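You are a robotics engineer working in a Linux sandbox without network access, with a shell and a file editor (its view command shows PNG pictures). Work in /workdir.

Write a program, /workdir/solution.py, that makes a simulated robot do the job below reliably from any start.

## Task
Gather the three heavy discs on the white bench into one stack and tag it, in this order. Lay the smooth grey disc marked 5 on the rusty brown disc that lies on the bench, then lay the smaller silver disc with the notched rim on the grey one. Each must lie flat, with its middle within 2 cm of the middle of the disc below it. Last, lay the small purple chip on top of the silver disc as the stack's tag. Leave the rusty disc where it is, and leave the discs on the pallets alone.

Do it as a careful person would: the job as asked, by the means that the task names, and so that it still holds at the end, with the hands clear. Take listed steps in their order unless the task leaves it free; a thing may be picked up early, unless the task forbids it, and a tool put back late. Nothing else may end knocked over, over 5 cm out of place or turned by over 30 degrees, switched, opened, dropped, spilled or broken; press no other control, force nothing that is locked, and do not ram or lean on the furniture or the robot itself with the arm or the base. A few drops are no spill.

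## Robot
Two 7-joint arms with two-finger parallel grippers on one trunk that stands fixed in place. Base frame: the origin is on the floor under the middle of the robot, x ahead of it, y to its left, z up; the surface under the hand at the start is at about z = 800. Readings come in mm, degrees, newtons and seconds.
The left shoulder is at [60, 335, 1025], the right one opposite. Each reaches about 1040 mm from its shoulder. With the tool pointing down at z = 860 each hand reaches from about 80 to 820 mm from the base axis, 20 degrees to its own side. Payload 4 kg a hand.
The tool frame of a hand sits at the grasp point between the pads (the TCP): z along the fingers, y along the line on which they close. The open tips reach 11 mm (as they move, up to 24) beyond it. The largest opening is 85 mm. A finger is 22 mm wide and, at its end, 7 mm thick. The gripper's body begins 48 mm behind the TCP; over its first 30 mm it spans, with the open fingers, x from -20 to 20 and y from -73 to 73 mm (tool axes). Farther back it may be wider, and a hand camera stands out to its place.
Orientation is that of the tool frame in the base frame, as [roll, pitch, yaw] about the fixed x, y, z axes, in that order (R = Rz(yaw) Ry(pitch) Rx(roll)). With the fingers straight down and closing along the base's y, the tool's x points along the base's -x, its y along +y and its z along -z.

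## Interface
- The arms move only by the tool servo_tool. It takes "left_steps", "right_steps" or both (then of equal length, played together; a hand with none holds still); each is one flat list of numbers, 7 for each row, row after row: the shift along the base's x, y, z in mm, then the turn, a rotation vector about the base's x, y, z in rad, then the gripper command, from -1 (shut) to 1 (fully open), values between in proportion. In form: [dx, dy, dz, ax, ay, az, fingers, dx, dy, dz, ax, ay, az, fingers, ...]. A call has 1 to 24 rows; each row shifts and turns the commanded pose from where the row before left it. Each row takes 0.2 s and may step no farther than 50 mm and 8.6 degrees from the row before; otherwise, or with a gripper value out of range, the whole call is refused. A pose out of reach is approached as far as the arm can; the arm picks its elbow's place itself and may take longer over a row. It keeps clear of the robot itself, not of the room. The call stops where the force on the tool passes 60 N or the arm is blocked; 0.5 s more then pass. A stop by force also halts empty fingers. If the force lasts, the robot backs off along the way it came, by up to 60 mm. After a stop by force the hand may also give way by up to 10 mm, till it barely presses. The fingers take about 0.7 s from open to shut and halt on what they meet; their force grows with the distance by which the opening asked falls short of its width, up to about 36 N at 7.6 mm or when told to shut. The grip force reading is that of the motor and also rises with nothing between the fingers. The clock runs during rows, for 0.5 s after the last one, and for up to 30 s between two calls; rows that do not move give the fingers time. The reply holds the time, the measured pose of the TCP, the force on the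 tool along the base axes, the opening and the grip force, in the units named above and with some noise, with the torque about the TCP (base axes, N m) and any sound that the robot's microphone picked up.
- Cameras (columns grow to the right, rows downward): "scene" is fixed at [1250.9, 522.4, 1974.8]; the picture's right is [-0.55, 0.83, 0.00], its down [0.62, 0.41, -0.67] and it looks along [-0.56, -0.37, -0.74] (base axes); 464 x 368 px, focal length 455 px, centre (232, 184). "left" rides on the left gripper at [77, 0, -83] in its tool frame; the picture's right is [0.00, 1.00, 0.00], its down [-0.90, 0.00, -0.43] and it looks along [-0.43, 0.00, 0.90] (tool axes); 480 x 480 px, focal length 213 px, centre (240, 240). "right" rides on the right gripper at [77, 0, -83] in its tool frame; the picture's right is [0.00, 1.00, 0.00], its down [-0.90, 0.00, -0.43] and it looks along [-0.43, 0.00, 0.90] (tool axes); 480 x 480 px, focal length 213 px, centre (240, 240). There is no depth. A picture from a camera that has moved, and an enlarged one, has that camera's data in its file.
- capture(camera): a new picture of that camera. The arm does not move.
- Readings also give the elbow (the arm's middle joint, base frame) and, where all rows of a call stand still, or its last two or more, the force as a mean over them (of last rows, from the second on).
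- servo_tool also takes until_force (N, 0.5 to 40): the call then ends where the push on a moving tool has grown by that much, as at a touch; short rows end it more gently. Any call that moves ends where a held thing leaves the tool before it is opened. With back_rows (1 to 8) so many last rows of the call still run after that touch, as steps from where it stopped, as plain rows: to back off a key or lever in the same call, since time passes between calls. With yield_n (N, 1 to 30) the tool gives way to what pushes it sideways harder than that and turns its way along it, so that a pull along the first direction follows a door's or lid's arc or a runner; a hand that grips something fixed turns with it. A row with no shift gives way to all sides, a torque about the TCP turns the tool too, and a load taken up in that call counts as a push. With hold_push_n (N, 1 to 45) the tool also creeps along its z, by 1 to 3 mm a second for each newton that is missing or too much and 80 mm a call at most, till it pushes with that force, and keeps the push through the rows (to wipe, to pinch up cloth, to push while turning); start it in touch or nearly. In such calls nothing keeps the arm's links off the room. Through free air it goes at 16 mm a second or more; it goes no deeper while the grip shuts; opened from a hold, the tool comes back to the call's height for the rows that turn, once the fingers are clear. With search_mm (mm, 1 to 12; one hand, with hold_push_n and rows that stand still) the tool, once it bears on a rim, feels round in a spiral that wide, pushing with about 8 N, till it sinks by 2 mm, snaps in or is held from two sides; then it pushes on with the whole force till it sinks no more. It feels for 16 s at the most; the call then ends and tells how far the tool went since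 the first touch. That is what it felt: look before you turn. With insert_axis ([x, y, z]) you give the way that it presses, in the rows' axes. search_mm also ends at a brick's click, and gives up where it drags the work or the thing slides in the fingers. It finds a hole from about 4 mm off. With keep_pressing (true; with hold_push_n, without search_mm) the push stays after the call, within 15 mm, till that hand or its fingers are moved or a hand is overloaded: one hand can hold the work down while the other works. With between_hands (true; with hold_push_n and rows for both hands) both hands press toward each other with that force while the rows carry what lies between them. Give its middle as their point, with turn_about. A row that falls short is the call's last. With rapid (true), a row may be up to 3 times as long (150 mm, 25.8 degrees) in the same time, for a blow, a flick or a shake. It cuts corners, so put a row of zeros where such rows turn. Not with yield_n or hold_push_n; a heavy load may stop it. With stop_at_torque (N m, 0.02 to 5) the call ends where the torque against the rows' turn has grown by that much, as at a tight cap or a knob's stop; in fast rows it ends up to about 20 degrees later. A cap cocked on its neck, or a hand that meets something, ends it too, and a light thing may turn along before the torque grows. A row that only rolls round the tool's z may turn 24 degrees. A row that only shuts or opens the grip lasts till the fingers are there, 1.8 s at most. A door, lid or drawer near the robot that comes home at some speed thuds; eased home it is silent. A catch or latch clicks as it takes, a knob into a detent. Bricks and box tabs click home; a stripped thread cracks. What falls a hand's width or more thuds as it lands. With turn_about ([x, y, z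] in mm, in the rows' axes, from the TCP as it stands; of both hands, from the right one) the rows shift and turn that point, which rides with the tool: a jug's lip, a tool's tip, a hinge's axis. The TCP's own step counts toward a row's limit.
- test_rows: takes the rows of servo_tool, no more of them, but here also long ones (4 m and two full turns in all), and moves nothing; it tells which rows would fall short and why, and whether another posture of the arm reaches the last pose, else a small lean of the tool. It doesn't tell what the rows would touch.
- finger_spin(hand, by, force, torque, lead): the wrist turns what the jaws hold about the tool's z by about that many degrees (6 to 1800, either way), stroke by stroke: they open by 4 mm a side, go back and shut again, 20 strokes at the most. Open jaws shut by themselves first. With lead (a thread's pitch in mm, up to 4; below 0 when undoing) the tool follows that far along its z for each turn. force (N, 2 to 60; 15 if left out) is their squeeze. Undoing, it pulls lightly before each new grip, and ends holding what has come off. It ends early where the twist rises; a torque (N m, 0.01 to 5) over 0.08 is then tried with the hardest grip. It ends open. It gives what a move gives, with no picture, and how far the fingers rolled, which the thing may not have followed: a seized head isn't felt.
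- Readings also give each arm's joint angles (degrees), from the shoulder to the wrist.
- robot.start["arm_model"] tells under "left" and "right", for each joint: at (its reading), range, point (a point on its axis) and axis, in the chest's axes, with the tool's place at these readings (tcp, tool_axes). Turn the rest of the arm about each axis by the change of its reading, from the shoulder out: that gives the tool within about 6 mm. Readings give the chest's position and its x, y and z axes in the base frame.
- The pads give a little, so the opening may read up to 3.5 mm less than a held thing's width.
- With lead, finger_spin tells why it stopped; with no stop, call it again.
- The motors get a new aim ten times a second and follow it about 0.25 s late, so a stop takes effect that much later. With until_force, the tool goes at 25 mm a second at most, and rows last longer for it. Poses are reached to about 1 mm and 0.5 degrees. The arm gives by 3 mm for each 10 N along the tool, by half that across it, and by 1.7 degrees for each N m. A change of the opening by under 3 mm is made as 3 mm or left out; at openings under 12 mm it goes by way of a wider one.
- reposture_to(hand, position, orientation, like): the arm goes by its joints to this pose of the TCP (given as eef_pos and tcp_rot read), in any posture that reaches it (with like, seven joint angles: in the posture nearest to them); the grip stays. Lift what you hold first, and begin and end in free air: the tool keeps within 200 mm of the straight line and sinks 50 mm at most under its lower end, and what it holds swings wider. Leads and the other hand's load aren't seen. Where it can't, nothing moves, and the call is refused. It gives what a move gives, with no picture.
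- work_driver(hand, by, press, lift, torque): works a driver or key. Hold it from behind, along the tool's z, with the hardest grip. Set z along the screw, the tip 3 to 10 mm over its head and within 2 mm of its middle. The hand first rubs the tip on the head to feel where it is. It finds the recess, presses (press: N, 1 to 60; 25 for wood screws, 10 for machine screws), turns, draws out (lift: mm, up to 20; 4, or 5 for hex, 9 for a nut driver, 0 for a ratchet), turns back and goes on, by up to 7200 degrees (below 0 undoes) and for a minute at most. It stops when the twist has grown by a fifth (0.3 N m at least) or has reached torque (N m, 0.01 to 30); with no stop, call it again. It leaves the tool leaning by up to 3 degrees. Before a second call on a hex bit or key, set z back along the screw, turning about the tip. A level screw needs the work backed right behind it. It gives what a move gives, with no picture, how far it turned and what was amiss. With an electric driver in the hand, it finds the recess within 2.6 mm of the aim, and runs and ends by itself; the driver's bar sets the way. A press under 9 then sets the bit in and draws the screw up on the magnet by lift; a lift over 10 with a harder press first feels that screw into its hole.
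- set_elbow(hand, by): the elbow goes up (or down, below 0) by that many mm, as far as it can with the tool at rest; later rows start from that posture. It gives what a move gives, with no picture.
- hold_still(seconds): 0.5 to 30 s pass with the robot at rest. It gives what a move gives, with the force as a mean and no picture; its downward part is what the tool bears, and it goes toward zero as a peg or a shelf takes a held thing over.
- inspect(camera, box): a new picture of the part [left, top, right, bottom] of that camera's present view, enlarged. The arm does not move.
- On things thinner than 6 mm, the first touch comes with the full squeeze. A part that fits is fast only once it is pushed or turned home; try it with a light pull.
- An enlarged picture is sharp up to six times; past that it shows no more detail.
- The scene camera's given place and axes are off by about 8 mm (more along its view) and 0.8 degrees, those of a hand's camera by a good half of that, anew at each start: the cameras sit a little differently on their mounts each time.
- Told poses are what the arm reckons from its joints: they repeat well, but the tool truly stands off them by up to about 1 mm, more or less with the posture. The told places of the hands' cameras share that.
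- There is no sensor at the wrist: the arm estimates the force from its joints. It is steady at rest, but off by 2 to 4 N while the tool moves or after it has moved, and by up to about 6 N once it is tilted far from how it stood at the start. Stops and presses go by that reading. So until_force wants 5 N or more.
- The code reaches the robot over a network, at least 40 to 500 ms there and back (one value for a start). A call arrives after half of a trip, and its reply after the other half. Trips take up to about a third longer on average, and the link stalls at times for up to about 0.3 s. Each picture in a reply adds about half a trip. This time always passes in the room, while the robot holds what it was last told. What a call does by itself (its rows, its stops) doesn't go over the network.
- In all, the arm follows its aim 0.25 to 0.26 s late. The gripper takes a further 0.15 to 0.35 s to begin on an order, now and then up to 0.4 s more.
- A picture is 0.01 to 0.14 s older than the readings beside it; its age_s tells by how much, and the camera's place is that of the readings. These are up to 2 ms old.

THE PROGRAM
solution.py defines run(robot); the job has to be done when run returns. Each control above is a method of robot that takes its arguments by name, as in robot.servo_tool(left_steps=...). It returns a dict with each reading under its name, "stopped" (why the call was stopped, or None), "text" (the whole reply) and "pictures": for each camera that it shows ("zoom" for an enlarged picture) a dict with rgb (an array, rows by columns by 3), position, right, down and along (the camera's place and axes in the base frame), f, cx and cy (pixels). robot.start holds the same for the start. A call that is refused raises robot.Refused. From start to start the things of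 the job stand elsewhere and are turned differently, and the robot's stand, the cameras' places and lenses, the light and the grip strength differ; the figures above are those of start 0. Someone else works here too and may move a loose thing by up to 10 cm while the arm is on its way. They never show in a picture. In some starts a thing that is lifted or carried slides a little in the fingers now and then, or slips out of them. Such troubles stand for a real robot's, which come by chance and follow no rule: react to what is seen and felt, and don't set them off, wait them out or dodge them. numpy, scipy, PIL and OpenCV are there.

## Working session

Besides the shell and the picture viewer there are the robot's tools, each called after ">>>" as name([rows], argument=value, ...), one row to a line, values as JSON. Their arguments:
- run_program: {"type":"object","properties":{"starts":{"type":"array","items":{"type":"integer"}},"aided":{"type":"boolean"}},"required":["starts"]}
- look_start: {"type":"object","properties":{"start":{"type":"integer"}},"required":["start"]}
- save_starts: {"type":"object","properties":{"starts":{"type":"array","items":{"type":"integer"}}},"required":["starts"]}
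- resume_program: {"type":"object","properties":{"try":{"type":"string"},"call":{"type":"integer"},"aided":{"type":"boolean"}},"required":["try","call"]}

Start 0 reads:
t: 0.0
left_eef_pos: [518.4, 162.6, 1005.4]
left_tcp_rot: [-179.9, 0.2, 180.0]
left_ft_force: [0.0, 0.0, 0.0]
left_torque: [0.0, 0.0, 0.0]
left_finger_gap: 85.1
left_finger_force: 0.0
left_joint angles: [-0.4, 30.0, -33.7, 79.2, 16.7, 75.5, 146.2]
left_elbow: [267.9, 338.1, 1391.2]
right_eef_pos: [482.7, -250.6, 1003.2]
right_tcp_rot: [179.9, 0.1, -180.0]
right_ft_force: [0.0, 0.0, 0.0]
right_torque: [0.0, 0.0, 0.0]
right_finger_gap: 85.1
right_finger_force: 0.0
right_joint angles: [-29.9, 32.7, -65.3, 90.4, 30.3, 76.5, 140.9]
right_elbow: [248.0, -448.9, 1382.0]
chest position: [-0.0, -0.0, 1024.9]
chest axes: [[1.0, 0.0, 0.0], [0.0, 1.0, 0.0], [0.0, 0.0, 1.0]]
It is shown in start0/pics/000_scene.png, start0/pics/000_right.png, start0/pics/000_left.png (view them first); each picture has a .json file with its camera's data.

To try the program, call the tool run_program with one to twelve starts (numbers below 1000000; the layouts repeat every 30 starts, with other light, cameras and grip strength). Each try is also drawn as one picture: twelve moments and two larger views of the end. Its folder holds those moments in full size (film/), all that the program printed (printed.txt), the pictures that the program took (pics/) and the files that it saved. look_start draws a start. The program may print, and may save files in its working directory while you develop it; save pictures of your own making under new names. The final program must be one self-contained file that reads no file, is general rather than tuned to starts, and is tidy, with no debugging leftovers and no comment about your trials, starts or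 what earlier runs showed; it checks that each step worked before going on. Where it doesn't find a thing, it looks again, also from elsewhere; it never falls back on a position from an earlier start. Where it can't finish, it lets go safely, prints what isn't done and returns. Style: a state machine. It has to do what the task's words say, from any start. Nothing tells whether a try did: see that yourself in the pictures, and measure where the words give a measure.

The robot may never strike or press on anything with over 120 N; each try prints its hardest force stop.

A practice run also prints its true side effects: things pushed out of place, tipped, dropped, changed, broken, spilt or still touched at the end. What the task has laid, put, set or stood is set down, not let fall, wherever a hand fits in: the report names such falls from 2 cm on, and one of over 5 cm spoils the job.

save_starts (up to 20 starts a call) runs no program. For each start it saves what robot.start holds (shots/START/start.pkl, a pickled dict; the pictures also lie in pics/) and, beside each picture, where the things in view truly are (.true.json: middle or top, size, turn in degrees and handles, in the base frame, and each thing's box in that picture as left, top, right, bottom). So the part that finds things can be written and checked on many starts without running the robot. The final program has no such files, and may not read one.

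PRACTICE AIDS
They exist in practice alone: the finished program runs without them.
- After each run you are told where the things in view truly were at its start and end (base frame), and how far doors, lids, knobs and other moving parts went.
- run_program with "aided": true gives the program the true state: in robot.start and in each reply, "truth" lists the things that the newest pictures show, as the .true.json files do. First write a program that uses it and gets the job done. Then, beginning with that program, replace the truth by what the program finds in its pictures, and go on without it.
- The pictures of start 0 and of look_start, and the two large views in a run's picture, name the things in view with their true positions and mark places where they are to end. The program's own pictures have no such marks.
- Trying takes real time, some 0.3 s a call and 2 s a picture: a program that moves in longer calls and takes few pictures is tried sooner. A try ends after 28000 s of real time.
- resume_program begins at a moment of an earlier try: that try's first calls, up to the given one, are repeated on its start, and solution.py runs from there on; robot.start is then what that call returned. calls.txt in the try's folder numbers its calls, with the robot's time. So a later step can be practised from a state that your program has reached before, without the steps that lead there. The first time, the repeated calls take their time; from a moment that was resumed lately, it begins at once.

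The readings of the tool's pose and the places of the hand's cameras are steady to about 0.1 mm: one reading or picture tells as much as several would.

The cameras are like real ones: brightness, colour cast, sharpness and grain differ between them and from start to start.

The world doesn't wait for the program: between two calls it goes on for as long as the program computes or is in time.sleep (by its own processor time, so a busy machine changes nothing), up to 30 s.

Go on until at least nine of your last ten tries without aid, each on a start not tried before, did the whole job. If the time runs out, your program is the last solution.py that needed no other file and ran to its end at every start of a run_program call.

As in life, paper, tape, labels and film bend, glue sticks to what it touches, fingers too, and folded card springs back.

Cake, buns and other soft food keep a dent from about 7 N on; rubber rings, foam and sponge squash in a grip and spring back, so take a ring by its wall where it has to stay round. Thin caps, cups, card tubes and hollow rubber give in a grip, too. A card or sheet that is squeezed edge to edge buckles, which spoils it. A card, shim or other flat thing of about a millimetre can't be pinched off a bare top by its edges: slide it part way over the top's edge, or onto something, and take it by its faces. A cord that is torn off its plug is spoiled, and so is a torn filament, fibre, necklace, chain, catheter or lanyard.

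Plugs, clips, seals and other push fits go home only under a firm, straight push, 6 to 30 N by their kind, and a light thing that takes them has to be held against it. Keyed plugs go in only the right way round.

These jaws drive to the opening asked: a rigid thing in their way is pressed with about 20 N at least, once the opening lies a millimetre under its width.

```bash
cd /workdir; ls -laR . | head -50; for f in start0/pics/*.json; do echo $f; cat $f; echo; done; nproc; python3 -V
```

```text
.:
total 16
drwxr-xr-x  4 agent agent 4096 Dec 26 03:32 .
drwxr-xr-x 22 root  root  4096 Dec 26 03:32 ..
drwxr-xr-x  2 agent agent 4096 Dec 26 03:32 pics
drwxr-xr-x  3 agent agent 4096 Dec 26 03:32 start0

./pics:
total 8
drwxr-xr-x 2 agent agent 4096 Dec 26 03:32 .
drwxr-xr-x 4 agent agent 4096 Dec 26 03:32 ..

./start0:
total 12
drwxr-xr-x 3 agent agent 4096 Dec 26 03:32 .
drwxr-xr-x 4 agent agent 4096 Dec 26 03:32 ..
drwxr-xr-x 2 agent agent 4096 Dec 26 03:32 pics

./start0/pics:
total 876
drwxr-xr-x 2 agent agent   4096 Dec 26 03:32 .
drwxr-xr-x 3 agent agent   4096 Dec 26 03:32 ..
-rw-r--r-- 1 agent agent    194 Jan  1  1970 000_left.json
-rw-r--r-- 1 agent agent 327265 Jan  1  1970 000_left.png
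-rw-r--r-- 1 agent agent    191 Jan  1  1970 000_right.json
-rw-r--r-- 1 agent agent 262615 Jan  1  1970 000_right.png
-rw-r--r-- 1 agent agent    196 Jan  1  1970 000_scene.json
-rw-r--r-- 1 agent agent 278590 Jan  1  1970 000_scene.png
start0/pics/000_left.json
{"position": [441.6, 163.6, 1088.4], "right": [0.0006, 1.0, -0.0009], "down": [0.9012, -0.0001, 0.4334], "along": [0.4334, -0.0011, -0.9012], "f": 212.8, "cx": 240.0, "cy": 240.0, "age_s": 0.04}
start0/pics/000_right.json
{"position": [405.8, -250.9, 1086.1], "right": [0.0005, 1.0, 0.0012], "down": [0.902, -0.001, 0.4317], "along": [0.4317, 0.0009, -0.902], "f": 212.8, "cx": 240.0, "cy": 240.0, "age_s": 0.049}
start0/pics/000_scene.json
{"position": [1250.9, 522.4, 1974.8], "right": [-0.5548, 0.832, 0.0], "down": [0.6184, 0.4124, -0.6689], "along": [-0.5565, -0.3711, -0.7433], "f": 455.0, "cx": 232.0, "cy": 184.0, "age_s": 0.031}
2
Python 3.13.15
```

View /workdir/start0/pics/000_scene.png

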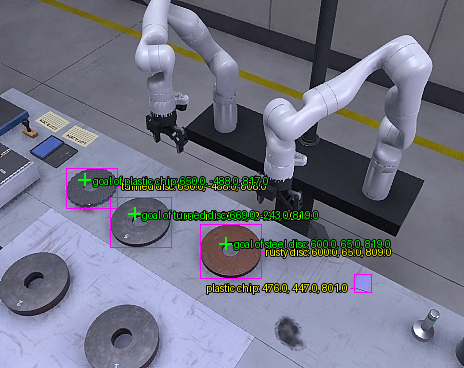

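View /workdir/start0/pics/000_right.png

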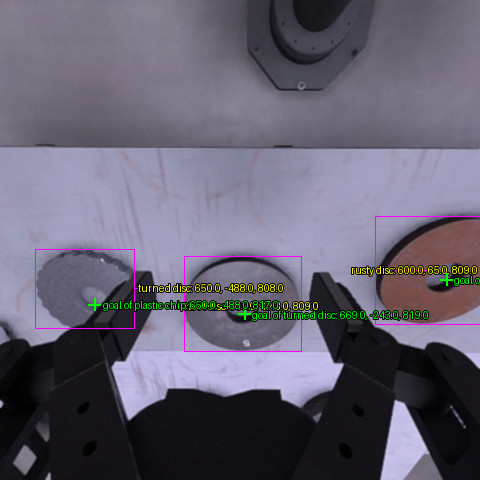

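View /workdir/start0/pics/000_left.png

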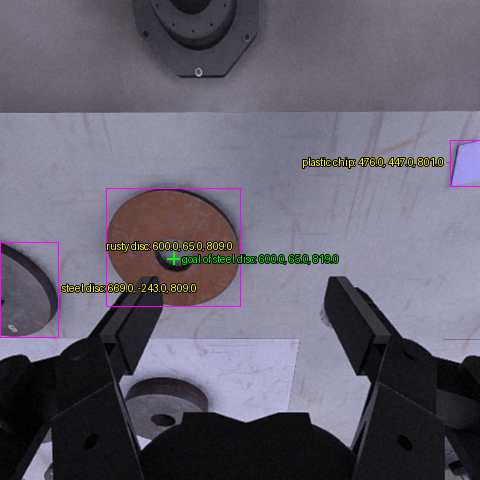

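>>> save_starts(starts=[0,1,2,3,4,5,6,7,8,9,10,11,12,13,14,15,16,17,18,19])

```text
shots/0: start.pkl, pics/000_scene.true.json, pics/000_right.true.json, pics/000_left.true.json
shots/1: start.pkl, pics/000_scene.true.json, pics/000_right.true.json, pics/000_left.true.json
shots/2: start.pkl, pics/000_scene.true.json, pics/000_right.true.json, pics/000_left.true.json
shots/3: start.pkl, pics/000_scene.true.json, pics/000_right.true.json, pics/000_left.true.json
shots/4: start.pkl, pics/000_scene.true.json, pics/000_right.true.json, pics/000_left.true.json
shots/5: start.pkl, pics/000_scene.true.json, pics/000_right.true.json, pics/000_left.true.json
shots/6: start.pkl, pics/000_scene.true.json, pics/000_right.true.json, pics/000_left.true.json
shots/7: start.pkl, pics/000_scene.true.json, pics/000_right.true.json, pics/000_left.true.json
shots/8: start.pkl, pics/000_scene.true.json, pics/000_right.true.json, pics/000_left.true.json
shots/9: start.pkl, pics/000_scene.true.json, pics/000_right.true.json, pics/000_left.true.json
shots/10: start.pkl, pics/000_scene.true.json, pics/000_right.true.json, pics/000_left.true.json
shots/11: start.pkl, pics/000_scene.true.json, pics/000_right.true.json, pics/000_left.true.json
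shots/12: start.pkl, pics/000_scene.true.json, pics/000_right.true.json, pics/000_left.true.json
shots/13: start.pkl, pics/000_scene.true.json, pics/000_right.true.json, pics/000_left.true.json
shots/14: start.pkl, pics/000_scene.true.json, pics/000_right.true.json, pics/000_left.true.json
shots/15: start.pkl, pics/000_scene.true.json, pics/000_right.true.json, pics/000_left.true.json
shots/16: start.pkl, pics/000_scene.true.json, pics/000_right.true.json, pics/000_left.true.json
shots/17: start.pkl, pics/000_scene.true.json, pics/000_right.true.json, pics/000_left.true.json
shots/18: start.pkl, pics/000_scene.true.json, pics/000_right.true.json, pics/000_left.true.json
shots/19: start.pkl, pics/000_scene.true.json, pics/000_right.true.json, pics/000_left.true.json
```

```bash
cd /workdir; ls -R shots/0; cat shots/0/pics/*.true.json; python3 -c "
import pickle
d=pickle.load(open('shots/0/start.pkl','rb'))
for k,v in d.items():
    if k=='pictures':
        for c,p in v.items(): print(c,{a:(b.shape if hasattr(b,'shape') and a=='rgb' else b) for a,b in p.items()})
    else: print(k,repr(v))
"
```

```text
shots/0:
pics
start.pkl

shots/0/pics:
000_left.json
000_left.png
000_left.true.json
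000_right.json
000_right.png
000_right.true.json
000_scene.json
000_scene.png
000_scene.true.json
{"time_s": 0.0, "things": [{"name": "steel disc", "centre": [669.0, -243.0, 809.0], "size": [193.0, 193.0, 18.0], "yaw": -83.0, "tilt": 0, "foot_top_z": [800.0, 818.0], "box": [0, 242, 58, 337]}, {"name": "rusty disc", "centre": [600.0, 65.0, 809.0], "size": [189.0, 189.0, 18.0], "yaw": 117.0, "tilt": 0, "foot_top_z": [800.0, 818.0], "box": [106, 188, 240, 306]}, {"name": "turned disc", "centre": [650.0, -488.0, 808.0], "size": [174.0, 174.0, 16.0], "yaw": 95.0, "tilt": 0, "foot_top_z": [800.0, 816.0]}, {"name": "plastic chip", "centre": [476.0, 447.0, 801.0], "size": [50.0, 40.0, 3.0], "yaw": 13.0, "tilt": 0, "foot_top_z": [800.0, 803.0], "box": [450, 140, 480, 186]}]}{"time_s": 0.0, "things": [{"name": "steel disc", "centre": [669.0, -243.0, 809.0], "size": [193.0, 193.0, 18.0], "yaw": -83.0, "tilt": 0, "foot_top_z": [800.0, 818.0], "box": [184, 256, 301, 351]}, {"name": "rusty disc", "centre": [600.0, 65.0, 809.0], "size": [189.0, 189.0, 18.0], "yaw": 117.0, "tilt": 0, "foot_top_z": [800.0, 818.0], "box": [375, 216, 480, 324]}, {"name": "turned disc", "centre": [650.0, -488.0, 808.0], "size": [174.0, 174.0, 16.0], "yaw": 95.0, "tilt": 0, "foot_top_z": [800.0, 816.0], "box": [35, 249, 134, 328]}, {"name": "plastic chip", "centre": [476.0, 447.0, 801.0], "size": [50.0, 40.0, 3.0], "yaw": 13.0, "tilt": 0, "foot_top_z": [800.0, 803.0]}]}{"time_s": 0.0, "things": [{"name": "steel disc", "centre": [669.0, -243.0, 809.0], "size": [193.0, 193.0, 18.0], "yaw": -83.0, "tilt": 0, "foot_top_z": [800.0, 818.0], "box": [110, 197, 171, 247]}, {"name": "rusty disc", "centre": [600.0, 65.0, 809.0], "size": [189.0, 189.0, 18.0], "yaw": 117.0, "tilt": 0, "foot_top_z": [800.0, 818.0], "box":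 [200, 224, 261, 278]}, {"name": "turned disc", "centre": [650.0, -488.0, 808.0], "size": [174.0, 174.0, 16.0], "yaw": 95.0, "tilt": 0, "foot_top_z": [800.0, 816.0], "box": [66, 168, 117, 208]}, {"name": "plastic chip", "centre": [476.0, 447.0, 801.0], "size": [50.0, 40.0, 3.0], "yaw": 13.0, "tilt": 0, "foot_top_z": [800.0, 803.0], "box": [354, 274, 371, 292]}]}stopped None
text 't: 0.0\nleft_eef_pos: [518.4, 162.6, 1005.4]\nleft_tcp_rot: [-179.9, 0.2, 180.0]\nleft_ft_force: [0.0, 0.0, 0.0]\nleft_torque: [0.0, 0.0, 0.0]\nleft_finger_gap: 85.1\nleft_finger_force: 0.0\nleft_joint angles: [-0.4, 30.0, -33.7, 79.2, 16.7, 75.5, 146.2]\nleft_elbow: [267.9, 338.1, 1391.2]\nright_eef_pos: [482.7, -250.6, 1003.2]\nright_tcp_rot: [179.9, 0.1, -180.0]\nright_ft_force: [0.0, 0.0, 0.0]\nright_torque: [0.0, 0.0, 0.0]\nright_finger_gap: 85.1\nright_finger_force: 0.0\nright_joint angles: [-29.9, 32.7, -65.3, 90.4, 30.3, 76.5, 140.9]\nright_elbow: [248.0, -448.9, 1382.0]\nchest position: [-0.0, -0.0, 1024.9]\nchest axes: [[1.0, 0.0, 0.0], [0.0, 1.0, 0.0], [0.0, 0.0, 1.0]]'
t 0.0
left_eef_pos [518.4, 162.6, 1005.4]
left_tcp_rot [-179.9, 0.2, 180.0]
left_ft_force [0.0, 0.0, 0.0]
left_torque [0.0, 0.0, 0.0]
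left_finger_gap 85.1
left_finger_force 0.0
left_joint angles [-0.4, 30.0, -33.7, 79.2, 16.7, 75.5, 146.2]
left_elbow [267.9, 338.1, 1391.2]
right_eef_pos [482.7, -250.6, 1003.2]
right_tcp_rot [179.9, 0.1, -180.0]
right_ft_force [0.0, 0.0, 0.0]
right_torque [0.0, 0.0, 0.0]
right_finger_gap 85.1
right_finger_force 0.0
right_joint angles [-29.9, 32.7, -65.3, 90.4, 30.3, 76.5, 140.9]
right_elbow [248.0, -448.9, 1382.0]
chest position [-0.0, -0.0, 1024.9]
chest axes [[1.0, 0.0, 0.0], [0.0, 1.0, 0.0], [0.0, 0.0, 1.0]]
scene {'position': array([1250.9,  522.4, 1974.8]), 'right': array([-0.5548,  0.832 ,  0.    ]), 'down': array([ 0.6184,  0.4124, -0.6689]), 'along': array([-0.5565, -0.3711, -0.7433]), 'f': 455.0, 'cx': 232.0, 'cy': 184.0, 'age_s': 0.031, 'rgb': (368, 464, 3)}
right {'position': array([ 405.8, -250.9, 1086.1]), 'right': array([5.0e-04, 1.0e+00, 1.2e-03]), 'down': array([ 0.902 , -0.001 ,  0.4317]), 'along': array([ 4.317e-01,  9.000e-04, -9.020e-01]), 'f': 212.8, 'cx': 240.0, 'cy': 240.0, 'age_s': 0.049, 'rgb': (480, 480, 3)}
left {'position': array([ 441.6,  163.6, 1088.4]), 'right': array([ 6.e-04,  1.e+00, -9.e-04]), 'down': array([ 9.012e-01, -1.000e-04,  4.334e-01]), 'along': array([ 0.4334, -0.0011, -0.9012]), 'f': 212.8, 'cx': 240.0, 'cy': 240.0, 'age_s': 0.04, 'rgb': (480, 480, 3)}
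arm_model {'left': {'at': [-0.42, 30.05, -33.7, 79.23, 16.69, 75.5, 146.2], 'range': [[-175.0, 175.0], [-126.0, 126.0], [-175.0, 175.0], [2.0, 145.0], [-175.0, 175.0], [-117.0, 117.0], [-175.0, 175.0]], 'point': [[60.0, 330.0, -128.4], [60.0, 335.4, 0.0], [165.3, 342.5, 182.1], [267.6, 338.0, 366.0], [432.3, 220.3, 316.2], [517.5, 163.0, 290.0], [517.9, 162.6, 122.5]], 'axis': [[0.0, 0.0, -1.0], [-0.0073, 1.0, 0.0], [0.5007, 0.0037, 0.8656], [0.4742, 0.8355, -0.2778], [0.805, -0.5392, -0.2474], [0.5566, 0.8308, 0.0005], [0.0029, -0.0013, -1.0]], 'slides': [False, False, False, False, False, False, False], 'tcp': [518.3, 162.5, -19.5], 'tool_axes': [[-1.0, 0.0003, -0.0029], [0.0003, 1.0, -0.0013], [0.0029, -0.0013, -1.0]]}, 'right': {'at': [-29.91, 32.66, -65.29, 90.39, 30.26, 76.54, 140.85], 'range': [[-175.0, 175.0], [-126.0, 126.0], [-175.0, 175.0], [2.0, 145.0], [-175.0, 175.0], [-117.0, 117.0], [-175.0, 175.0]], 'point': [[60.0, -330.0, -128.4], [57.3, -334.7, 0.0], [152.6, -396.8, 177.1], [248.1, -448.7, 357.3], [402.5, -316.0, 312.3], [482.4, -250.8, 287.8], [482.4, -250.5, 120.3]], 'axis': [[0.0, 0.0, 1.0], [0.4987, 0.8668, 0.0], [-0.4678, 0.2691, -0.8419], [-0.4545, 0.7437, 0.4903], [-0.7548, -0.6138, 0.2313], [-0.6309, 0.7759, 0.0001], [-0.0011, -0.001, 1.0]], 'slides': [False, False, False, False, False, False, False], 'tcp': [482.6, -250.4, -21.7], 'tool_axes': [[-1.0, 0.0005, -0.0011], [0.0005, 1.0, 0.001], [0.0011, 0.001, -1.0]]}}
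```

>>> save_starts(starts=[20,21,22,23,24,25,26,27,28,29])

```text
shots/20: start.pkl, pics/000_scene.true.json, pics/000_right.true.json, pics/000_left.true.json
shots/21: start.pkl, pics/000_scene.true.json, pics/000_right.true.json, pics/000_left.true.json
shots/22: start.pkl, pics/000_scene.true.json, pics/000_right.true.json, pics/000_left.true.json
shots/23: start.pkl, pics/000_scene.true.json, pics/000_right.true.json, pics/000_left.true.json
shots/24: start.pkl, pics/000_scene.true.json, pics/000_right.true.json, pics/000_left.true.json
shots/25: start.pkl, pics/000_scene.true.json, pics/000_right.true.json, pics/000_left.true.json
shots/26: start.pkl, pics/000_scene.true.json, pics/000_right.true.json, pics/000_left.true.json
shots/27: start.pkl, pics/000_scene.true.json, pics/000_right.true.json, pics/000_left.true.json
shots/28: start.pkl, pics/000_scene.true.json, pics/000_right.true.json, pics/000_left.true.json
shots/29: start.pkl, pics/000_scene.true.json, pics/000_right.true.json, pics/000_left.true.json
```

```bash
cd /workdir; python3 -c "
import pickle,json
import numpy as np
from PIL import Image
for s in range(20):
    d=pickle.load(open(f'shots/{s}/start.pkl','rb'))
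    t=json.load(open(f'shots/{s}/pics/000_scene.true.json'))
    print(s,d['left_eef_pos'],d['right_eef_pos'],d['chest position'],d['pictures']['scene']['position'],d['pictures']['scene']['along'],d['pictures']['scene']['f'],d['pictures']['left']['f'])
    for x in t['things']: print('    ',x['name'],x['centre'],x['size'],x['yaw'],x.get('box'))
for k in range(2):
  ims=[pickle.load(open(f'shots/{s}/start.pkl','rb'))['pictures']['scene']['rgb'] for s in range(k*9,k*9+9)]
  Image.fromarray(np.vstack([np.hstack(ims[i*3:i*3+3]) for i in range(3)])).save(f'pics/sc{k}.png')
"
```

```text
0 [518.4, 162.6, 1005.4] [482.7, -250.6, 1003.2] [-0.0, -0.0, 1024.9] [1250.9  522.4 1974.8] [-0.5565 -0.3711 -0.7433] 455.0 212.8
     steel disc [669.0, -243.0, 809.0] [193.0, 193.0, 18.0] -83.0 [110, 197, 171, 247]
     rusty disc [600.0, 65.0, 809.0] [189.0, 189.0, 18.0] 117.0 [200, 224, 261, 278]
     turned disc [650.0, -488.0, 808.0] [174.0, 174.0, 16.0] 95.0 [66, 168, 117, 208]
     plastic chip [476.0, 447.0, 801.0] [50.0, 40.0, 3.0] 13.0 [354, 274, 371, 292]
1 [498.7, 293.2, 1021.1] [533.7, -104.7, 1009.1] [-0.1, 0.1, 1024.9] [1093.1  552.1 1655.6] [-0.5355 -0.4046 -0.7413] 377.6 212.8
     steel disc [623.0, -51.0, 809.0] [193.0, 193.0, 18.0] -106.0 [138, 162, 203, 214]
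     rusty disc [752.0, 203.0, 809.0] [189.0, 189.0, 18.0] -80.0 [172, 229, 247, 297]
     turned disc [579.0, -395.0, 808.0] [174.0, 174.0, 16.0] 78.0 [79, 117, 132, 154]
     plastic chip [677.0, 551.0, 801.0] [50.0, 40.0, 3.0] -2.0 [336, 305, 362, 332]
2 [424.2, 177.2, 1096.2] [407.1, -212.7, 1087.7] [0.1, 0.1, 1024.8] [1089.8 -355.8 1749.8] [-0.4762  0.3136 -0.8215] 341.3 212.8
     steel disc [678.0, -163.0, 809.0] [193.0, 193.0, 18.0] -178.0 [177, 209, 241, 269]
     rusty disc [531.0, 123.0, 809.0] [189.0, 189.0, 18.0] 116.0 [230, 142, 284, 188]
     turned disc [553.0, -440.0, 808.0] [174.0, 174.0, 16.0] -105.0 [76, 225, 137, 283]
     plastic chip [767.0, 471.0, 801.0] [50.0, 40.0, 3.0] 142.0 [370, 160, 383, 173]
3 [476.5, 261.4, 1050.9] [515.0, -172.8, 1015.4] [-0.0, 0.1, 1024.9] [1265.  -412.7 1490.8] [-0.6583  0.3991 -0.6383] 375.9 212.8
     steel disc [590.0, -166.0, 809.0] [193.0, 193.0, 18.0] 1.0 [137, 181, 213, 238]
     rusty disc [668.0, 180.0, 809.0] [189.0, 189.0, 18.0] 80.0 [266, 159, 334, 206]
     turned disc [660.0, -369.0, 808.0] [174.0, 174.0, 16.0] 87.0 [64, 228, 146, 295]
     plastic chip [702.0, 504.0, 801.0] [50.0, 40.0, 3.0] -58.0 [379, 149, 395, 162]
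4 [415.4, 196.5, 1084.1] [504.5, -203.1, 999.3] [-0.1, 0.0, 1024.9] [1234.   424.  1634.8] [-0.6398 -0.3098 -0.7033] 360.6 212.8
     steel disc [652.0, -152.0, 809.0] [193.0, 193.0, 18.0] -77.0 [114, 173, 177, 221]
     rusty disc [623.0, 160.0, 809.0] [189.0, 189.0, 18.0] -177.0 [207, 198, 272, 252]
     turned disc [545.0, -499.0, 808.0] [174.0, 174.0, 16.0] -7.0 [58, 130, 109, 164]
     plastic chip [716.0, 552.0, 801.0] [50.0, 40.0, 3.0] -24.0 [357, 295, 383, 320]
5 [499.0, 214.8, 1057.5] [421.3, -185.1, 1101.6] [0.1, -0.1, 1024.8] [ 813.9 -624.9 1735.2] [-0.326   0.44   -0.8368] 320.0 212.8
     steel disc [635.0, -167.0, 809.0] [193.0, 193.0, 18.0] -111.0 [244, 188, 304, 243]
     rusty disc [687.0, 125.0, 809.0] [189.0, 189.0, 18.0] -166.0 [302, 142, 356, 187]
     turned disc [552.0, -463.0, 808.0] [174.0, 174.0, 16.0] -74.0 [167, 244, 226, 303]
     plastic chip [554.0, 352.0, 801.0] [50.0, 40.0, 3.0] 7.0 [316, 108, 331, 119]
6 [422.5, 181.9, 1076.4] [493.1, -227.7, 995.4] [-0.2, 0.1, 1024.9] [1243.3 -207.9 1474.3] [-0.7716  0.1983 -0.6044] 357.6 212.8
     steel disc [490.0, -94.0, 809.0] [193.0, 193.0, 18.0] -164.0 [166, 188, 235, 239]
     rusty disc [513.0, 162.0, 809.0] [189.0, 189.0, 18.0] 170.0 [257, 181, 323, 227]
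     turned disc [533.0, -365.0, 808.0] [174.0, 174.0, 16.0] -48.0 [62, 215, 135, 270]
     plastic chip [609.0, 410.0, 801.0] [50.0, 40.0, 3.0] 88.0 [371, 206, 395, 218]
7 [516.9, 168.4, 998.3] [490.4, -235.2, 1052.8] [0.2, -0.0, 1024.6] [1135.7  -46.8 1657.2] [-0.6756 -0.0098 -0.7372] 353.1 212.8
     steel disc [537.0, -214.0, 809.0] [193.0, 193.0, 18.0] -164.0 [141, 202, 208, 259]
     rusty disc [528.0, 104.0, 809.0] [189.0, 189.0, 18.0] -63.0 [252, 201, 317, 257]
     turned disc [535.0, -467.0, 808.0] [174.0, 174.0, 16.0] 171.0 [56, 203, 120, 254]
     plastic chip [573.0, 364.0, 801.0] [50.0, 40.0, 3.0] 115.0 [365, 235, 387, 252]
8 [524.2, 144.5, 1005.8] [419.7, -188.0, 1076.0] [-0.1, 0.1, 1024.9] [ 997.1 -604.5 1646.2] [-0.445   0.442  -0.7788] 360.9 212.8
     steel disc [558.0, -161.0, 809.0] [193.0, 193.0, 18.0] 15.0 [199, 169, 266, 226]
     rusty disc [534.0, 118.0, 809.0] [189.0, 189.0, 18.0] -149.0 [259, 123, 317, 167]
     turned disc [544.0, -480.0, 808.0] [174.0, 174.0, 16.0] 113.0 [102, 233, 173, 299]
     plastic chip [700.0, 369.0, 801.0] [50.0, 40.0, 3.0] 113.0 [366, 127, 380, 140]
9 [497.2, 217.7, 994.8] [489.2, -237.6, 1026.8] [0.1, 0.1, 1024.8] [1075.5  391.5 1683.3] [-0.5384 -0.3981 -0.7428] 361.2 212.8
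     steel disc [749.0, -136.0, 809.0] [193.0, 193.0, 18.0] -157.0 [112, 212, 182, 272]
     rusty disc [680.0, 120.0, 809.0] [189.0, 189.0, 18.0] -90.0 [200, 238, 271, 305]
     turned disc [729.0, -410.0, 808.0] [174.0, 174.0, 16.0] 16.0 [59, 173, 118, 218]
     plastic chip [520.0, 375.0, 801.0] [50.0, 40.0, 3.0] -70.0 [339, 267, 360, 285]
10 [500.3, 211.6, 1023.6] [505.7, -199.0, 1041.3] [0.0, -0.0, 1024.7] [1189.8 -352.6 1617.6] [-0.6447  0.276  -0.7128] 348.5 212.8
     steel disc [518.0, -189.0, 809.0] [193.0, 193.0, 18.0] -129.0 [162, 183, 226, 235]
     rusty disc [559.0, 125.0, 809.0] [189.0, 189.0, 18.0] 36.0 [262, 165, 322, 211]
     turned disc [538.0, -507.0, 808.0] [174.0, 174.0, 16.0] 175.0 [52, 221, 120, 278]
     plastic chip [640.0, 432.0, 801.0] [50.0, 40.0, 3.0] -80.0 [375, 172, 394, 185]
11 [498.7, 215.4, 1015.6] [490.8, -233.3, 1006.0] [0.1, 0.2, 1024.9] [1240.3 -133.6 1526.1] [-0.7426  0.1642 -0.6493] 357.9 212.8
     steel disc [608.0, -112.0, 809.0] [193.0, 193.0, 18.0] 66.0 [145, 210, 221, 271]
     rusty disc [521.0, 164.0, 809.0] [189.0, 189.0, 18.0] 97.0 [243, 178, 309, 226]
     turned disc [533.0, -369.0, 808.0] [174.0, 174.0, 16.0] 86.0 [45, 208, 117, 262]
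     plastic chip [649.0, 432.0, 801.0] [50.0, 40.0, 3.0] 149.0 [374, 212, 389, 228]Traceback (most recent call last):
  File "<string>", line 9, in <module>
    for x in t['things']: print('    ',x['name'],x['centre'],x['size'],x['yaw'],x.get('box'))
                                                             ~^^^^^^^^
KeyError: 'size'
```

```bash
cd /workdir; python3 -c "
import pickle,json
import numpy as np
from PIL import Image
for s in range(12,30):
    d=pickle.load(open(f'shots/{s}/start.pkl','rb'))
    t=json.load(open(f'shots/{s}/pics/000_scene.true.json'))
    print(s,d['left_eef_pos'],d['right_eef_pos'],d['pictures']['scene']['position'],d['pictures']['scene']['f'],d['pictures']['left']['f'])
    for x in t['things']: print('    ',x['name'],x.get('centre'),x.get('size'),x.get('yaw'),x.get('box'), x if 'size' not in x else '')
for k in range(4):
  ims=[pickle.load(open(f'shots/{s%30}/start.pkl','rb'))['pictures']['scene']['rgb'] for s in range(k*9,k*9+9)]
  Image.fromarray(np.vstack([np.hstack(ims[i*3:i*3+3]) for i in range(3)])).save(f'pics/sc{k}.png')
"
```

```text
12 [435.0, 150.2, 1062.5] [445.6, -311.5, 1090.9] [1287.3  129.2 1583.3] 357.5 212.8
     steel disc [607.0, -224.0, 809.0] [193.0, 193.0, 18.0] 95.0 [150, 169, 215, 219] 
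     rusty disc [611.0, 101.0, 809.0] [189.0, 189.0, 18.0] -52.0 [256, 192, 324, 247] 
     turned disc [604.0, -521.0, 808.0] [174.0, 174.0, 16.0] 112.0 [67, 153, 125, 193] 
     plastic chip [761.0, 332.0, 801.0] [50.0, 40.0, 3.0] -60.0 [360, 278, 387, 297] 
13 [517.4, 166.9, 995.6] [424.2, -177.3, 1100.8] [ 998.8  461.3 1606.1] 391.7 212.8
     steel disc [584.0, -118.0, 809.0] [193.0, 193.0, 18.0] 28.0 [136, 179, 208, 237] 
     rusty disc [557.0, 162.0, 809.0] [189.0, 189.0, 18.0] 93.0 [220, 225, 299, 295] 
     turned disc [613.0, -417.0, 808.0] [174.0, 174.0, 16.0] -165.0 [69, 143, 129, 185] 
     plastic chip [562.0, 367.0, 801.0] [50.0, 40.0, 3.0] -136.0 [319, 303, 342, 326] 
14 [430.0, 162.7, 1054.2] [408.5, -211.2, 1081.0] [1026.9   76.8 1706.4] 370.1 212.8
     steel disc [462.0, -142.0, 809.0] [193.0, 193.0, 18.0] -100.0 [177, 175, 243, 233] 
     rusty disc [552.0, 115.0, 809.0] [189.0, 189.0, 18.0] 33.0 [256, 220, 327, 286] 
     turned disc [555.0, -480.0, 808.0] [174.0, 174.0, 16.0] -81.0 [59, 177, 121, 229] 
     plastic chip [591.0, 318.0, 801.0] [50.0, 40.0, 3.0] -156.0 [355, 276, 377, 297] 
15 [499.8, 213.1, 1043.7] [478.9, -257.0, 1005.1] [1260.8 -336.9 1426.7] 411.0 212.8
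     steel disc [608.0, -143.0, 809.0] [193.0, 193.0, 18.0] 13.0 [166, 194, 252, 257] 
     rusty disc [572.0, 124.0, 809.0] [189.0, 189.0, 18.0] 82.0 [268, 164, 345, 215] 
     turned disc [628.0, -380.0, 808.0] [174.0, 174.0, 16.0] -18.0 [57, 227, 146, 296] 
     plastic chip [762.0, 204.0, 801.0] [50.0, 40.0, 3.0] -63.0 [366, 221, 393, 241] 
16 [431.7, 159.7, 1087.5] [421.4, -183.6, 1104.7] [ 771.3  635.6 1523.6] 413.8 212.8
     steel disc [676.0, -183.0, 809.0] [193.0, 193.0, 18.0] 96.0 [87, 170, 164, 225] 
     rusty disc [741.0, 79.0, 809.0] [189.0, 189.0, 18.0] 171.0 [79, 245, 173, 325] 
     turned disc [712.0, -442.0, 808.0] [174.0, 174.0, 16.0] 41.0 [61, 127, 123, 166] 
     plastic chip [511.0, 275.0, 801.0] [50.0, 40.0, 3.0] 68.0 [258, 307, 282, 332] 
17 [485.0, 245.7, 1066.3] [430.8, -160.1, 1090.1] [1062.6  258.5 1755.4] 344.8 212.8
     steel disc [504.0, -82.0, 809.0] [193.0, 193.0, 18.0] 2.0 [147, 190, 206, 242] 
     rusty disc [555.0, 172.0, 809.0] [189.0, 189.0, 18.0] -126.0 [218, 219, 280, 276] 
     turned disc [539.0, -405.0, 808.0] [174.0, 174.0, 16.0] 86.0 [56, 181, 111, 225] 
     plastic chip [481.0, 551.0, 801.0] [50.0, 40.0, 3.0] 24.0 [366, 248, 385, 264] 
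18 [448.2, 102.1, 1070.9] [418.8, -189.9, 1067.7] [1123.3  564.2 1424.1] 399.9 212.8
     steel disc [635.0, -171.0, 809.0] [193.0, 193.0, 18.0] -19.0 [120, 159, 194, 207] 
     rusty disc [613.0, 96.0, 809.0] [189.0, 189.0, 18.0] -146.0 [196, 196, 279, 257] 
     turned disc [604.0, -499.0, 808.0] [174.0, 174.0, 16.0] 71.0 [71, 120, 129, 152] 
     plastic chip [730.0, 379.0, 801.0] [50.0, 40.0, 3.0] -93.0 [292, 319, 329, 352] 
19 [490.1, 235.2, 1007.7] [442.3, -124.9, 1074.0] [1316.3 -122.5 1415.5] 358.1 212.8
     steel disc [631.0, -90.0, 809.0] [193.0, 193.0, 18.0] 94.0 [173, 221, 251, 278] 
     rusty disc [608.0, 162.0, 809.0] [189.0, 189.0, 18.0] 44.0 [271, 212, 345, 264] 
     turned disc [474.0, -402.0, 808.0] [174.0, 174.0, 16.0] -156.0 [63, 197, 130, 239] 
     plastic chip [535.0, 421.0, 801.0] [50.0, 40.0, 3.0] -147.0 [376, 210, 399, 224] 
20 [417.7, 192.2, 1101.6] [439.4, -136.5, 1062.5] [1045.1  105.5 1686.9] 370.2 212.8
     steel disc [630.0, -43.0, 809.0] [193.0, 193.0, 18.0] 177.0 [159, 224, 234, 296] 
     rusty disc [470.0, 204.0, 809.0] [189.0, 189.0, 18.0] -59.0 [262, 189, 331, 250] 
     turned disc [464.0, -364.0, 808.0] [174.0, 174.0, 16.0] -45.0 [69, 168, 132, 219] 
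     plastic chip [489.0, 416.0, 801.0] [50.0, 40.0, 3.0] 0.0 [365, 226, 382, 244] 
21 [394.5, 236.7, 1104.6] [438.5, -138.4, 1048.7] [1197.6  510.7 1448.5] 372.5 212.8
     steel disc [703.0, -60.0, 809.0] [193.0, 193.0, 18.0] 82.0 [128, 212, 204, 266] 
     rusty disc [617.0, 188.0, 809.0] [189.0, 189.0, 18.0] 175.0 [227, 230, 306, 291] 
     turned disc [630.0, -410.0, 808.0] [174.0, 174.0, 16.0] 49.0 [74, 166, 132, 199] 
     plastic chip [522.0, 411.0, 801.0] [50.0, 40.0, 3.0] -57.0 [358, 271, 384, 285] 
22 [528.1, 127.1, 1002.6] [523.1, -345.8, 1019.4] [1267.9 -230.3 1522.5] 384.3 212.8
     steel disc [623.0, -196.0, 809.0] [193.0, 193.0, 18.0] -100.0 [166, 215, 245, 278] 
     rusty disc [590.0, 95.0, 809.0] [189.0, 189.0, 18.0] -37.0 [278, 197, 351, 252] 
     turned disc [584.0, -466.0, 808.0] [174.0, 174.0, 16.0] 84.0 [57, 218, 132, 275] 
     plastic chip [494.0, 348.0, 801.0] [50.0, 40.0, 3.0] 61.0 [376, 187, 395, 200] 
     lot card [480.0, -730.0, 800.0] None None [0, 215, 25, 238] {'name': 'lot card', 'centre': [480.0, -730.0, 800.0], 'corners': [[521.0, -792.0, 800.0], [514.0, -665.0, 801.0], [439.0, -669.0, 800.0], [445.0, -795.0, 800.0]], 'top_z': 801.0, 'own_corners': [[439.0, -669.0, 800.0], [445.0, -795.0, 800.0], [521.0, -792.0, 800.0], [514.0, -665.0, 801.0]], 'lies_open': 1.0, 'box': [0, 215, 25, 238]}
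     demagnetiser switch [709.0, -711.0, 839.0] None None None {'name': 'demagnetiser switch', 'centre': [709.0, -711.0, 839.0], 'handles': [[703.0, -711.0, 849.0], [706.0, -711.0, 827.0]], 'moves': 'turns', 'axis': [0.0, -1.0, 0.0], 'pivot': [712.0, -711.0, 839.0], 'now': 8.0, 'shut_open': [8.0, -8.0]}
23 [494.7, 224.6, 1055.6] [508.6, -192.4, 1007.2] [ 853.2 -577.8 1764.2] 327.4 212.8
     steel disc [598.0, -174.0, 809.0] [193.0, 193.0, 18.0] -82.0 [211, 185, 271, 240] 
     rusty disc [654.0, 140.0, 809.0] [189.0, 189.0, 18.0] -154.0 [278, 136, 332, 181] 
     turned disc [555.0, -491.0, 808.0] [174.0, 174.0, 16.0] 176.0 [132, 252, 194, 315] 
     plastic chip [714.0, 444.0, 801.0] [50.0, 40.0, 3.0] -84.0 [350, 110, 364, 123] 
24 [512.8, 180.1, 1037.6] [427.3, -170.1, 1078.7] [1084.5  347.  1825.7] 332.5 212.8
     steel disc [673.0, -184.0, 809.0] [193.0, 193.0, 18.0] 22.0 [123, 199, 179, 249] 
     rusty disc [588.0, 87.0, 809.0] [189.0, 189.0, 18.0] 93.0 [203, 210, 258, 261] 
     turned disc [645.0, -460.0, 808.0] [174.0, 174.0, 16.0] 44.0 [71, 171, 119, 210] 
     plastic chip [489.0, 562.0, 801.0] [50.0, 40.0, 3.0] 16.0 [369, 261, 383, 277] 
25 [482.8, 320.2, 1011.1] [500.9, -209.8, 1043.6] [1211.5  226.1 1756.5] 321.4 212.8
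     steel disc [657.0, -99.0, 809.0] [193.0, 193.0, 18.0] 179.0 [136, 194, 193, 244] 
     rusty disc [537.0, 128.0, 809.0] [189.0, 189.0, 18.0] 104.0 [209, 179, 262, 223] 
     turned disc [595.0, -412.0, 808.0] [174.0, 174.0, 16.0] 150.0 [63, 172, 113, 211] 
     plastic chip [648.0, 606.0, 801.0] [50.0, 40.0, 3.0] 25.0 [364, 242, 383, 259] 
     bore plug [530.0, 690.0, 857.0] [54.0, 54.0, 115.0] -90.0 [387, 203, 413, 231] 
26 [521.1, 153.1, 1031.0] [487.7, -240.6, 1000.2] [1335.6  -60.3 1554.4] 365.8 212.8
     steel disc [671.0, -146.0, 809.0] [193.0, 193.0, 18.0] -36.0 [181, 216, 253, 275] 
     rusty disc [533.0, 133.0, 809.0] [189.0, 189.0, 18.0] -82.0 [284, 190, 350, 239] 
     turned disc [586.0, -497.0, 808.0] [174.0, 174.0, 16.0] -165.0 [68, 194, 131, 240] 
     plastic chip [517.0, 357.0, 801.0] [50.0, 40.0, 3.0] 133.0 [381, 208, 403, 222] 
27 [417.7, 192.3, 1077.5] [517.0, -168.0, 1025.8] [1092.3  292.7 1725.6] 356.3 212.8
     steel disc [504.0, -137.0, 809.0] [193.0, 193.0, 18.0] -38.0 [150, 183, 210, 233] 
     rusty disc [615.0, 143.0, 809.0] [189.0, 189.0, 18.0] 148.0 [216, 235, 283, 298] 
     turned disc [535.0, -455.0, 808.0] [174.0, 174.0, 16.0] 160.0 [66, 166, 120, 207] 
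     plastic chip [511.0, 489.0, 801.0] [50.0, 40.0, 3.0] -117.0 [366, 267, 390, 288] 
28 [504.8, 201.1, 1021.4] [426.1, -631.1, 1048.6] [1045.7  433.9 1780.4] 378.5 212.8
     steel disc [742.0, -142.0, 809.0] [193.0, 193.0, 18.0] 102.0 [95, 214, 162, 274] 
     rusty disc [648.0, 164.0, 809.0] [189.0, 189.0, 18.0] -32.0 [199, 237, 267, 302] 
     turned disc [667.0, -364.0, 808.0] [174.0, 174.0, 16.0] 1.0 [65, 173, 121, 218] 
     plastic chip [537.0, 523.0, 801.0] [50.0, 40.0, 3.0] -52.0 [359, 294, 382, 311] 
     lot card [530.0, -680.0, 800.0] None None [41, 125, 80, 148] {'name': 'lot card', 'centre': [530.0, -680.0, 800.0], 'corners': [[571.0, -741.0, 800.0], [565.0, -615.0, 801.0], [489.0, -619.0, 800.0], [495.0, -745.0, 800.0]], 'top_z': 801.0, 'own_corners': [[489.0, -619.0, 800.0], [495.0, -745.0, 800.0], [571.0, -741.0, 800.0], [565.0, -615.0, 801.0]], 'lies_open': 1.0, 'box': [41, 125, 80, 148]}
     ink pad [650.0, -690.0, 808.0] [110.0, 144.0, 16.0] 0.0 [6, 136, 58, 172] 
     lot card [530.0, -840.0, 801.0] None None [15, 111, 50, 133] {'name': 'lot card', 'centre': [530.0, -840.0, 801.0], 'corners': [[570.0, -778.0, 800.0], [494.0, -775.0, 800.0], [490.0, -902.0, 800.0], [566.0, -905.0, 800.0]], 'top_z': 802.0, 'own_corners': [[494.0, -775.0, 800.0], [490.0, -902.0, 800.0], [566.0, -905.0, 800.0], [570.0, -778.0, 800.0]], 'lies_open': 1.0, 'box': [15, 111, 50, 133]}
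     rubber stamp [630.0, -850.0, 837.0] [60.0, 30.0, 75.0] -90.0 [0, 119, 17, 140] 
     demagnetiser switch [760.0, -661.0, 839.0] None None None {'name': 'demagnetiser switch', 'centre': [760.0, -661.0, 839.0], 'handles': [[754.0, -661.0, 849.0], [757.0, -661.0, 827.0]], 'moves': 'turns', 'axis': [0.0, -1.0, 0.0], 'pivot': [762.0, -661.0, 839.0], 'now': 8.0, 'shut_open': [8.0, -8.0]}
     demagnetiser start key [759.0, -814.0, 840.0] None None None {'name': 'demagnetiser start key', 'centre': [759.0, -814.0, 840.0], 'handles': [[755.0, -814.0, 840.0]], 'moves': 'slides', 'axis': [1.0, 0.0, 0.0], 'now': -0.0, 'shut_open': [0.0, 4.0]}
29 [511.6, 183.8, 1020.7] [498.5, -215.5, 1000.6] [1286.2 -130.6 1574.2] 331.9 212.8
     steel disc [594.0, -139.0, 809.0] [193.0, 193.0, 18.0] 139.0 [158, 202, 221, 253] 
     rusty disc [497.0, 146.0, 809.0] [189.0, 189.0, 18.0] 76.0 [244, 174, 300, 215] 
     turned disc [481.0, -464.0, 808.0] [174.0, 174.0, 16.0] -8.0 [55, 193, 114, 236] 
     plastic chip [583.0, 518.0, 801.0] [50.0, 40.0, 3.0] -135.0 [376, 193, 394, 206] 
```

View /workdir/pics/sc0.png

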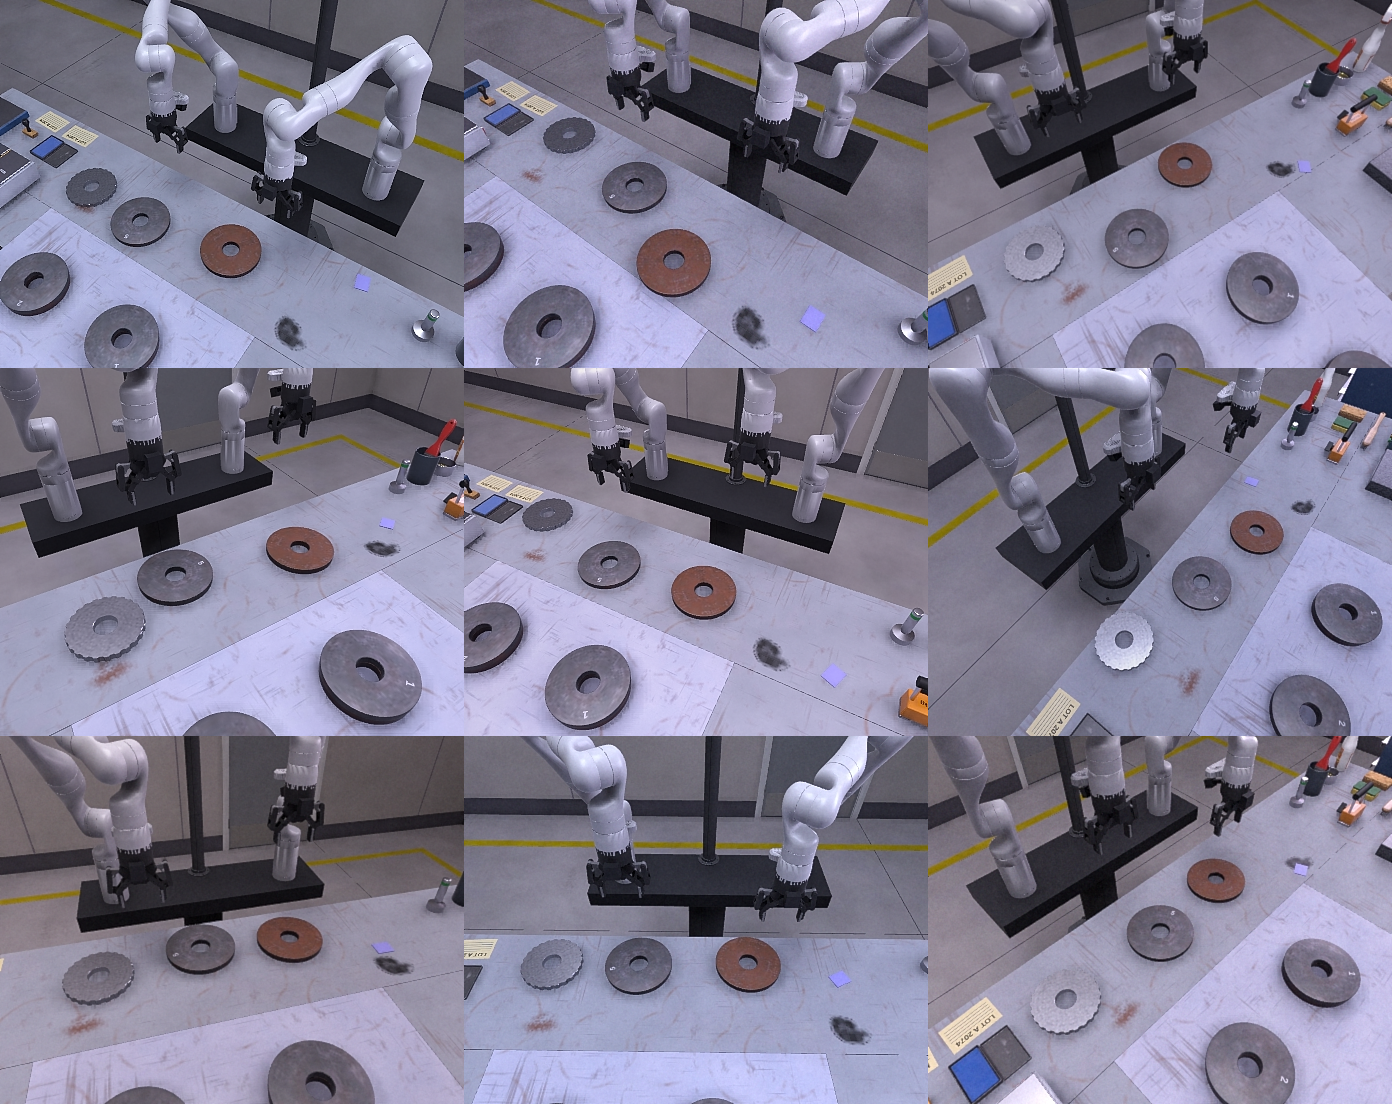

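```bash
cd /workdir; cat > lib0.py <<'EOF'
import numpy as np, pickle
from scipy.spatial.transform import Rotation as Rot
DOWN=np.diag([-1.,1.,-1.])
def rz(d): return Rot.from_euler('z',d,degrees=True).as_matrix()
class H:
    def __init__(s,robot):
        s.r=robot; s.last=robot.start; s.g={'left':1.,'right':1.}
    def pos(s,h): return np.array(s.last[h+'_eef_pos'])
    def rot(s,h): return Rot.from_euler('xyz',s.last[h+'_tcp_rot'],degrees=True).as_matrix()
    def show(s,h,tag=''):
        l=s.last
        print(tag,'t',l['t'],l[h+'_eef_pos'],l[h+'_tcp_rot'],'F',l[h+'_ft_force'],'T',l[h+'_torque'],'gap',l[h+'_finger_gap'],l[h+'_finger_force'],l['stopped'])
    def go(s,h,p=None,R=None,g=None,step=40,still=0,tag='',**kw):
        p0=s.pos(h);R0=s.rot(h)
        d=np.zeros(3) if p is None else np.array(p,float)-p0
        w=np.zeros(3) if R is None else Rot.from_matrix(R@R0.T).as_rotvec()
        return s.rel(h,d,w,g,step,still,tag,**kw)
    def rel(s,h,d,w=(0,0,0),g=None,step=40,still=0,tag='',**kw):
        d=np.array(d,float);w=np.array(w,float)
        if g is not None: s.g[h]=g
        n=max(1,int(np.ceil(max(np.linalg.norm(d)/step,np.linalg.norm(w)/0.14))))
        rows=[list(d/n)+list(w/n)+[s.g[h]]]*n+[[0]*6+[s.g[h]]]*still
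        while rows:
            s.last=s.r.servo_tool(**{h+'_steps':[float(x) for r in rows[:24] for x in r]},**kw); rows=rows[24:]
            if s.last['stopped']: break
        s.show(h,tag); return s.last
    def truth(s,name,src=None):
        for t in (src or s.last)['truth']:
            if t['name']==name: return t
EOF
cat lib0.py > solution.py; cat >> solution.py <<'EOF'
def run(robot):
    h=H(robot)
    print(robot.start['truth'])
    c=np.array(h.truth('steel disc')['centre'])
    r=h.go('right',[c[0]-0,c[1],930],DOWN,tag='above')
    print(r['text']); print(r.keys(), list(r['pictures'].keys()))
    r=robot.capture(camera='right'); print(r['text'], r.keys())
    robot.inspect(camera='right',box=[140,160,340,360])
    # inner grip
    h.go('right',[c[0],c[1],870],DOWN,g=-1,still=4,tag='shut')
    h.go('right',[c[0],c[1],835],DOWN,tag='down',until_force=8,step=10)
    h.go('right',[c[0],c[1],815],DOWN,tag='down',until_force=8,step=5)
    for g in (-0.4,-0.2,0,0.3,1):
        h.rel('right',[0,0,0],g=g,still=3,tag='open%g'%g)
    robot.capture(camera='right')
    for i in range(4):
        h.rel('right',[0,0,5],step=5,still=3,tag='lift')
    r=robot.capture(camera='right');print(r['truth'])
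    robot.capture(camera='scene')
    h.rel('right',[0,0,-20],step=5,still=3,tag='lower',until_force=10)
    h.rel('right',[0,0,0],g=-1,still=3,tag='shut')
    h.rel('right',[0,0,100])
EOF
```

```text
(no output)
```

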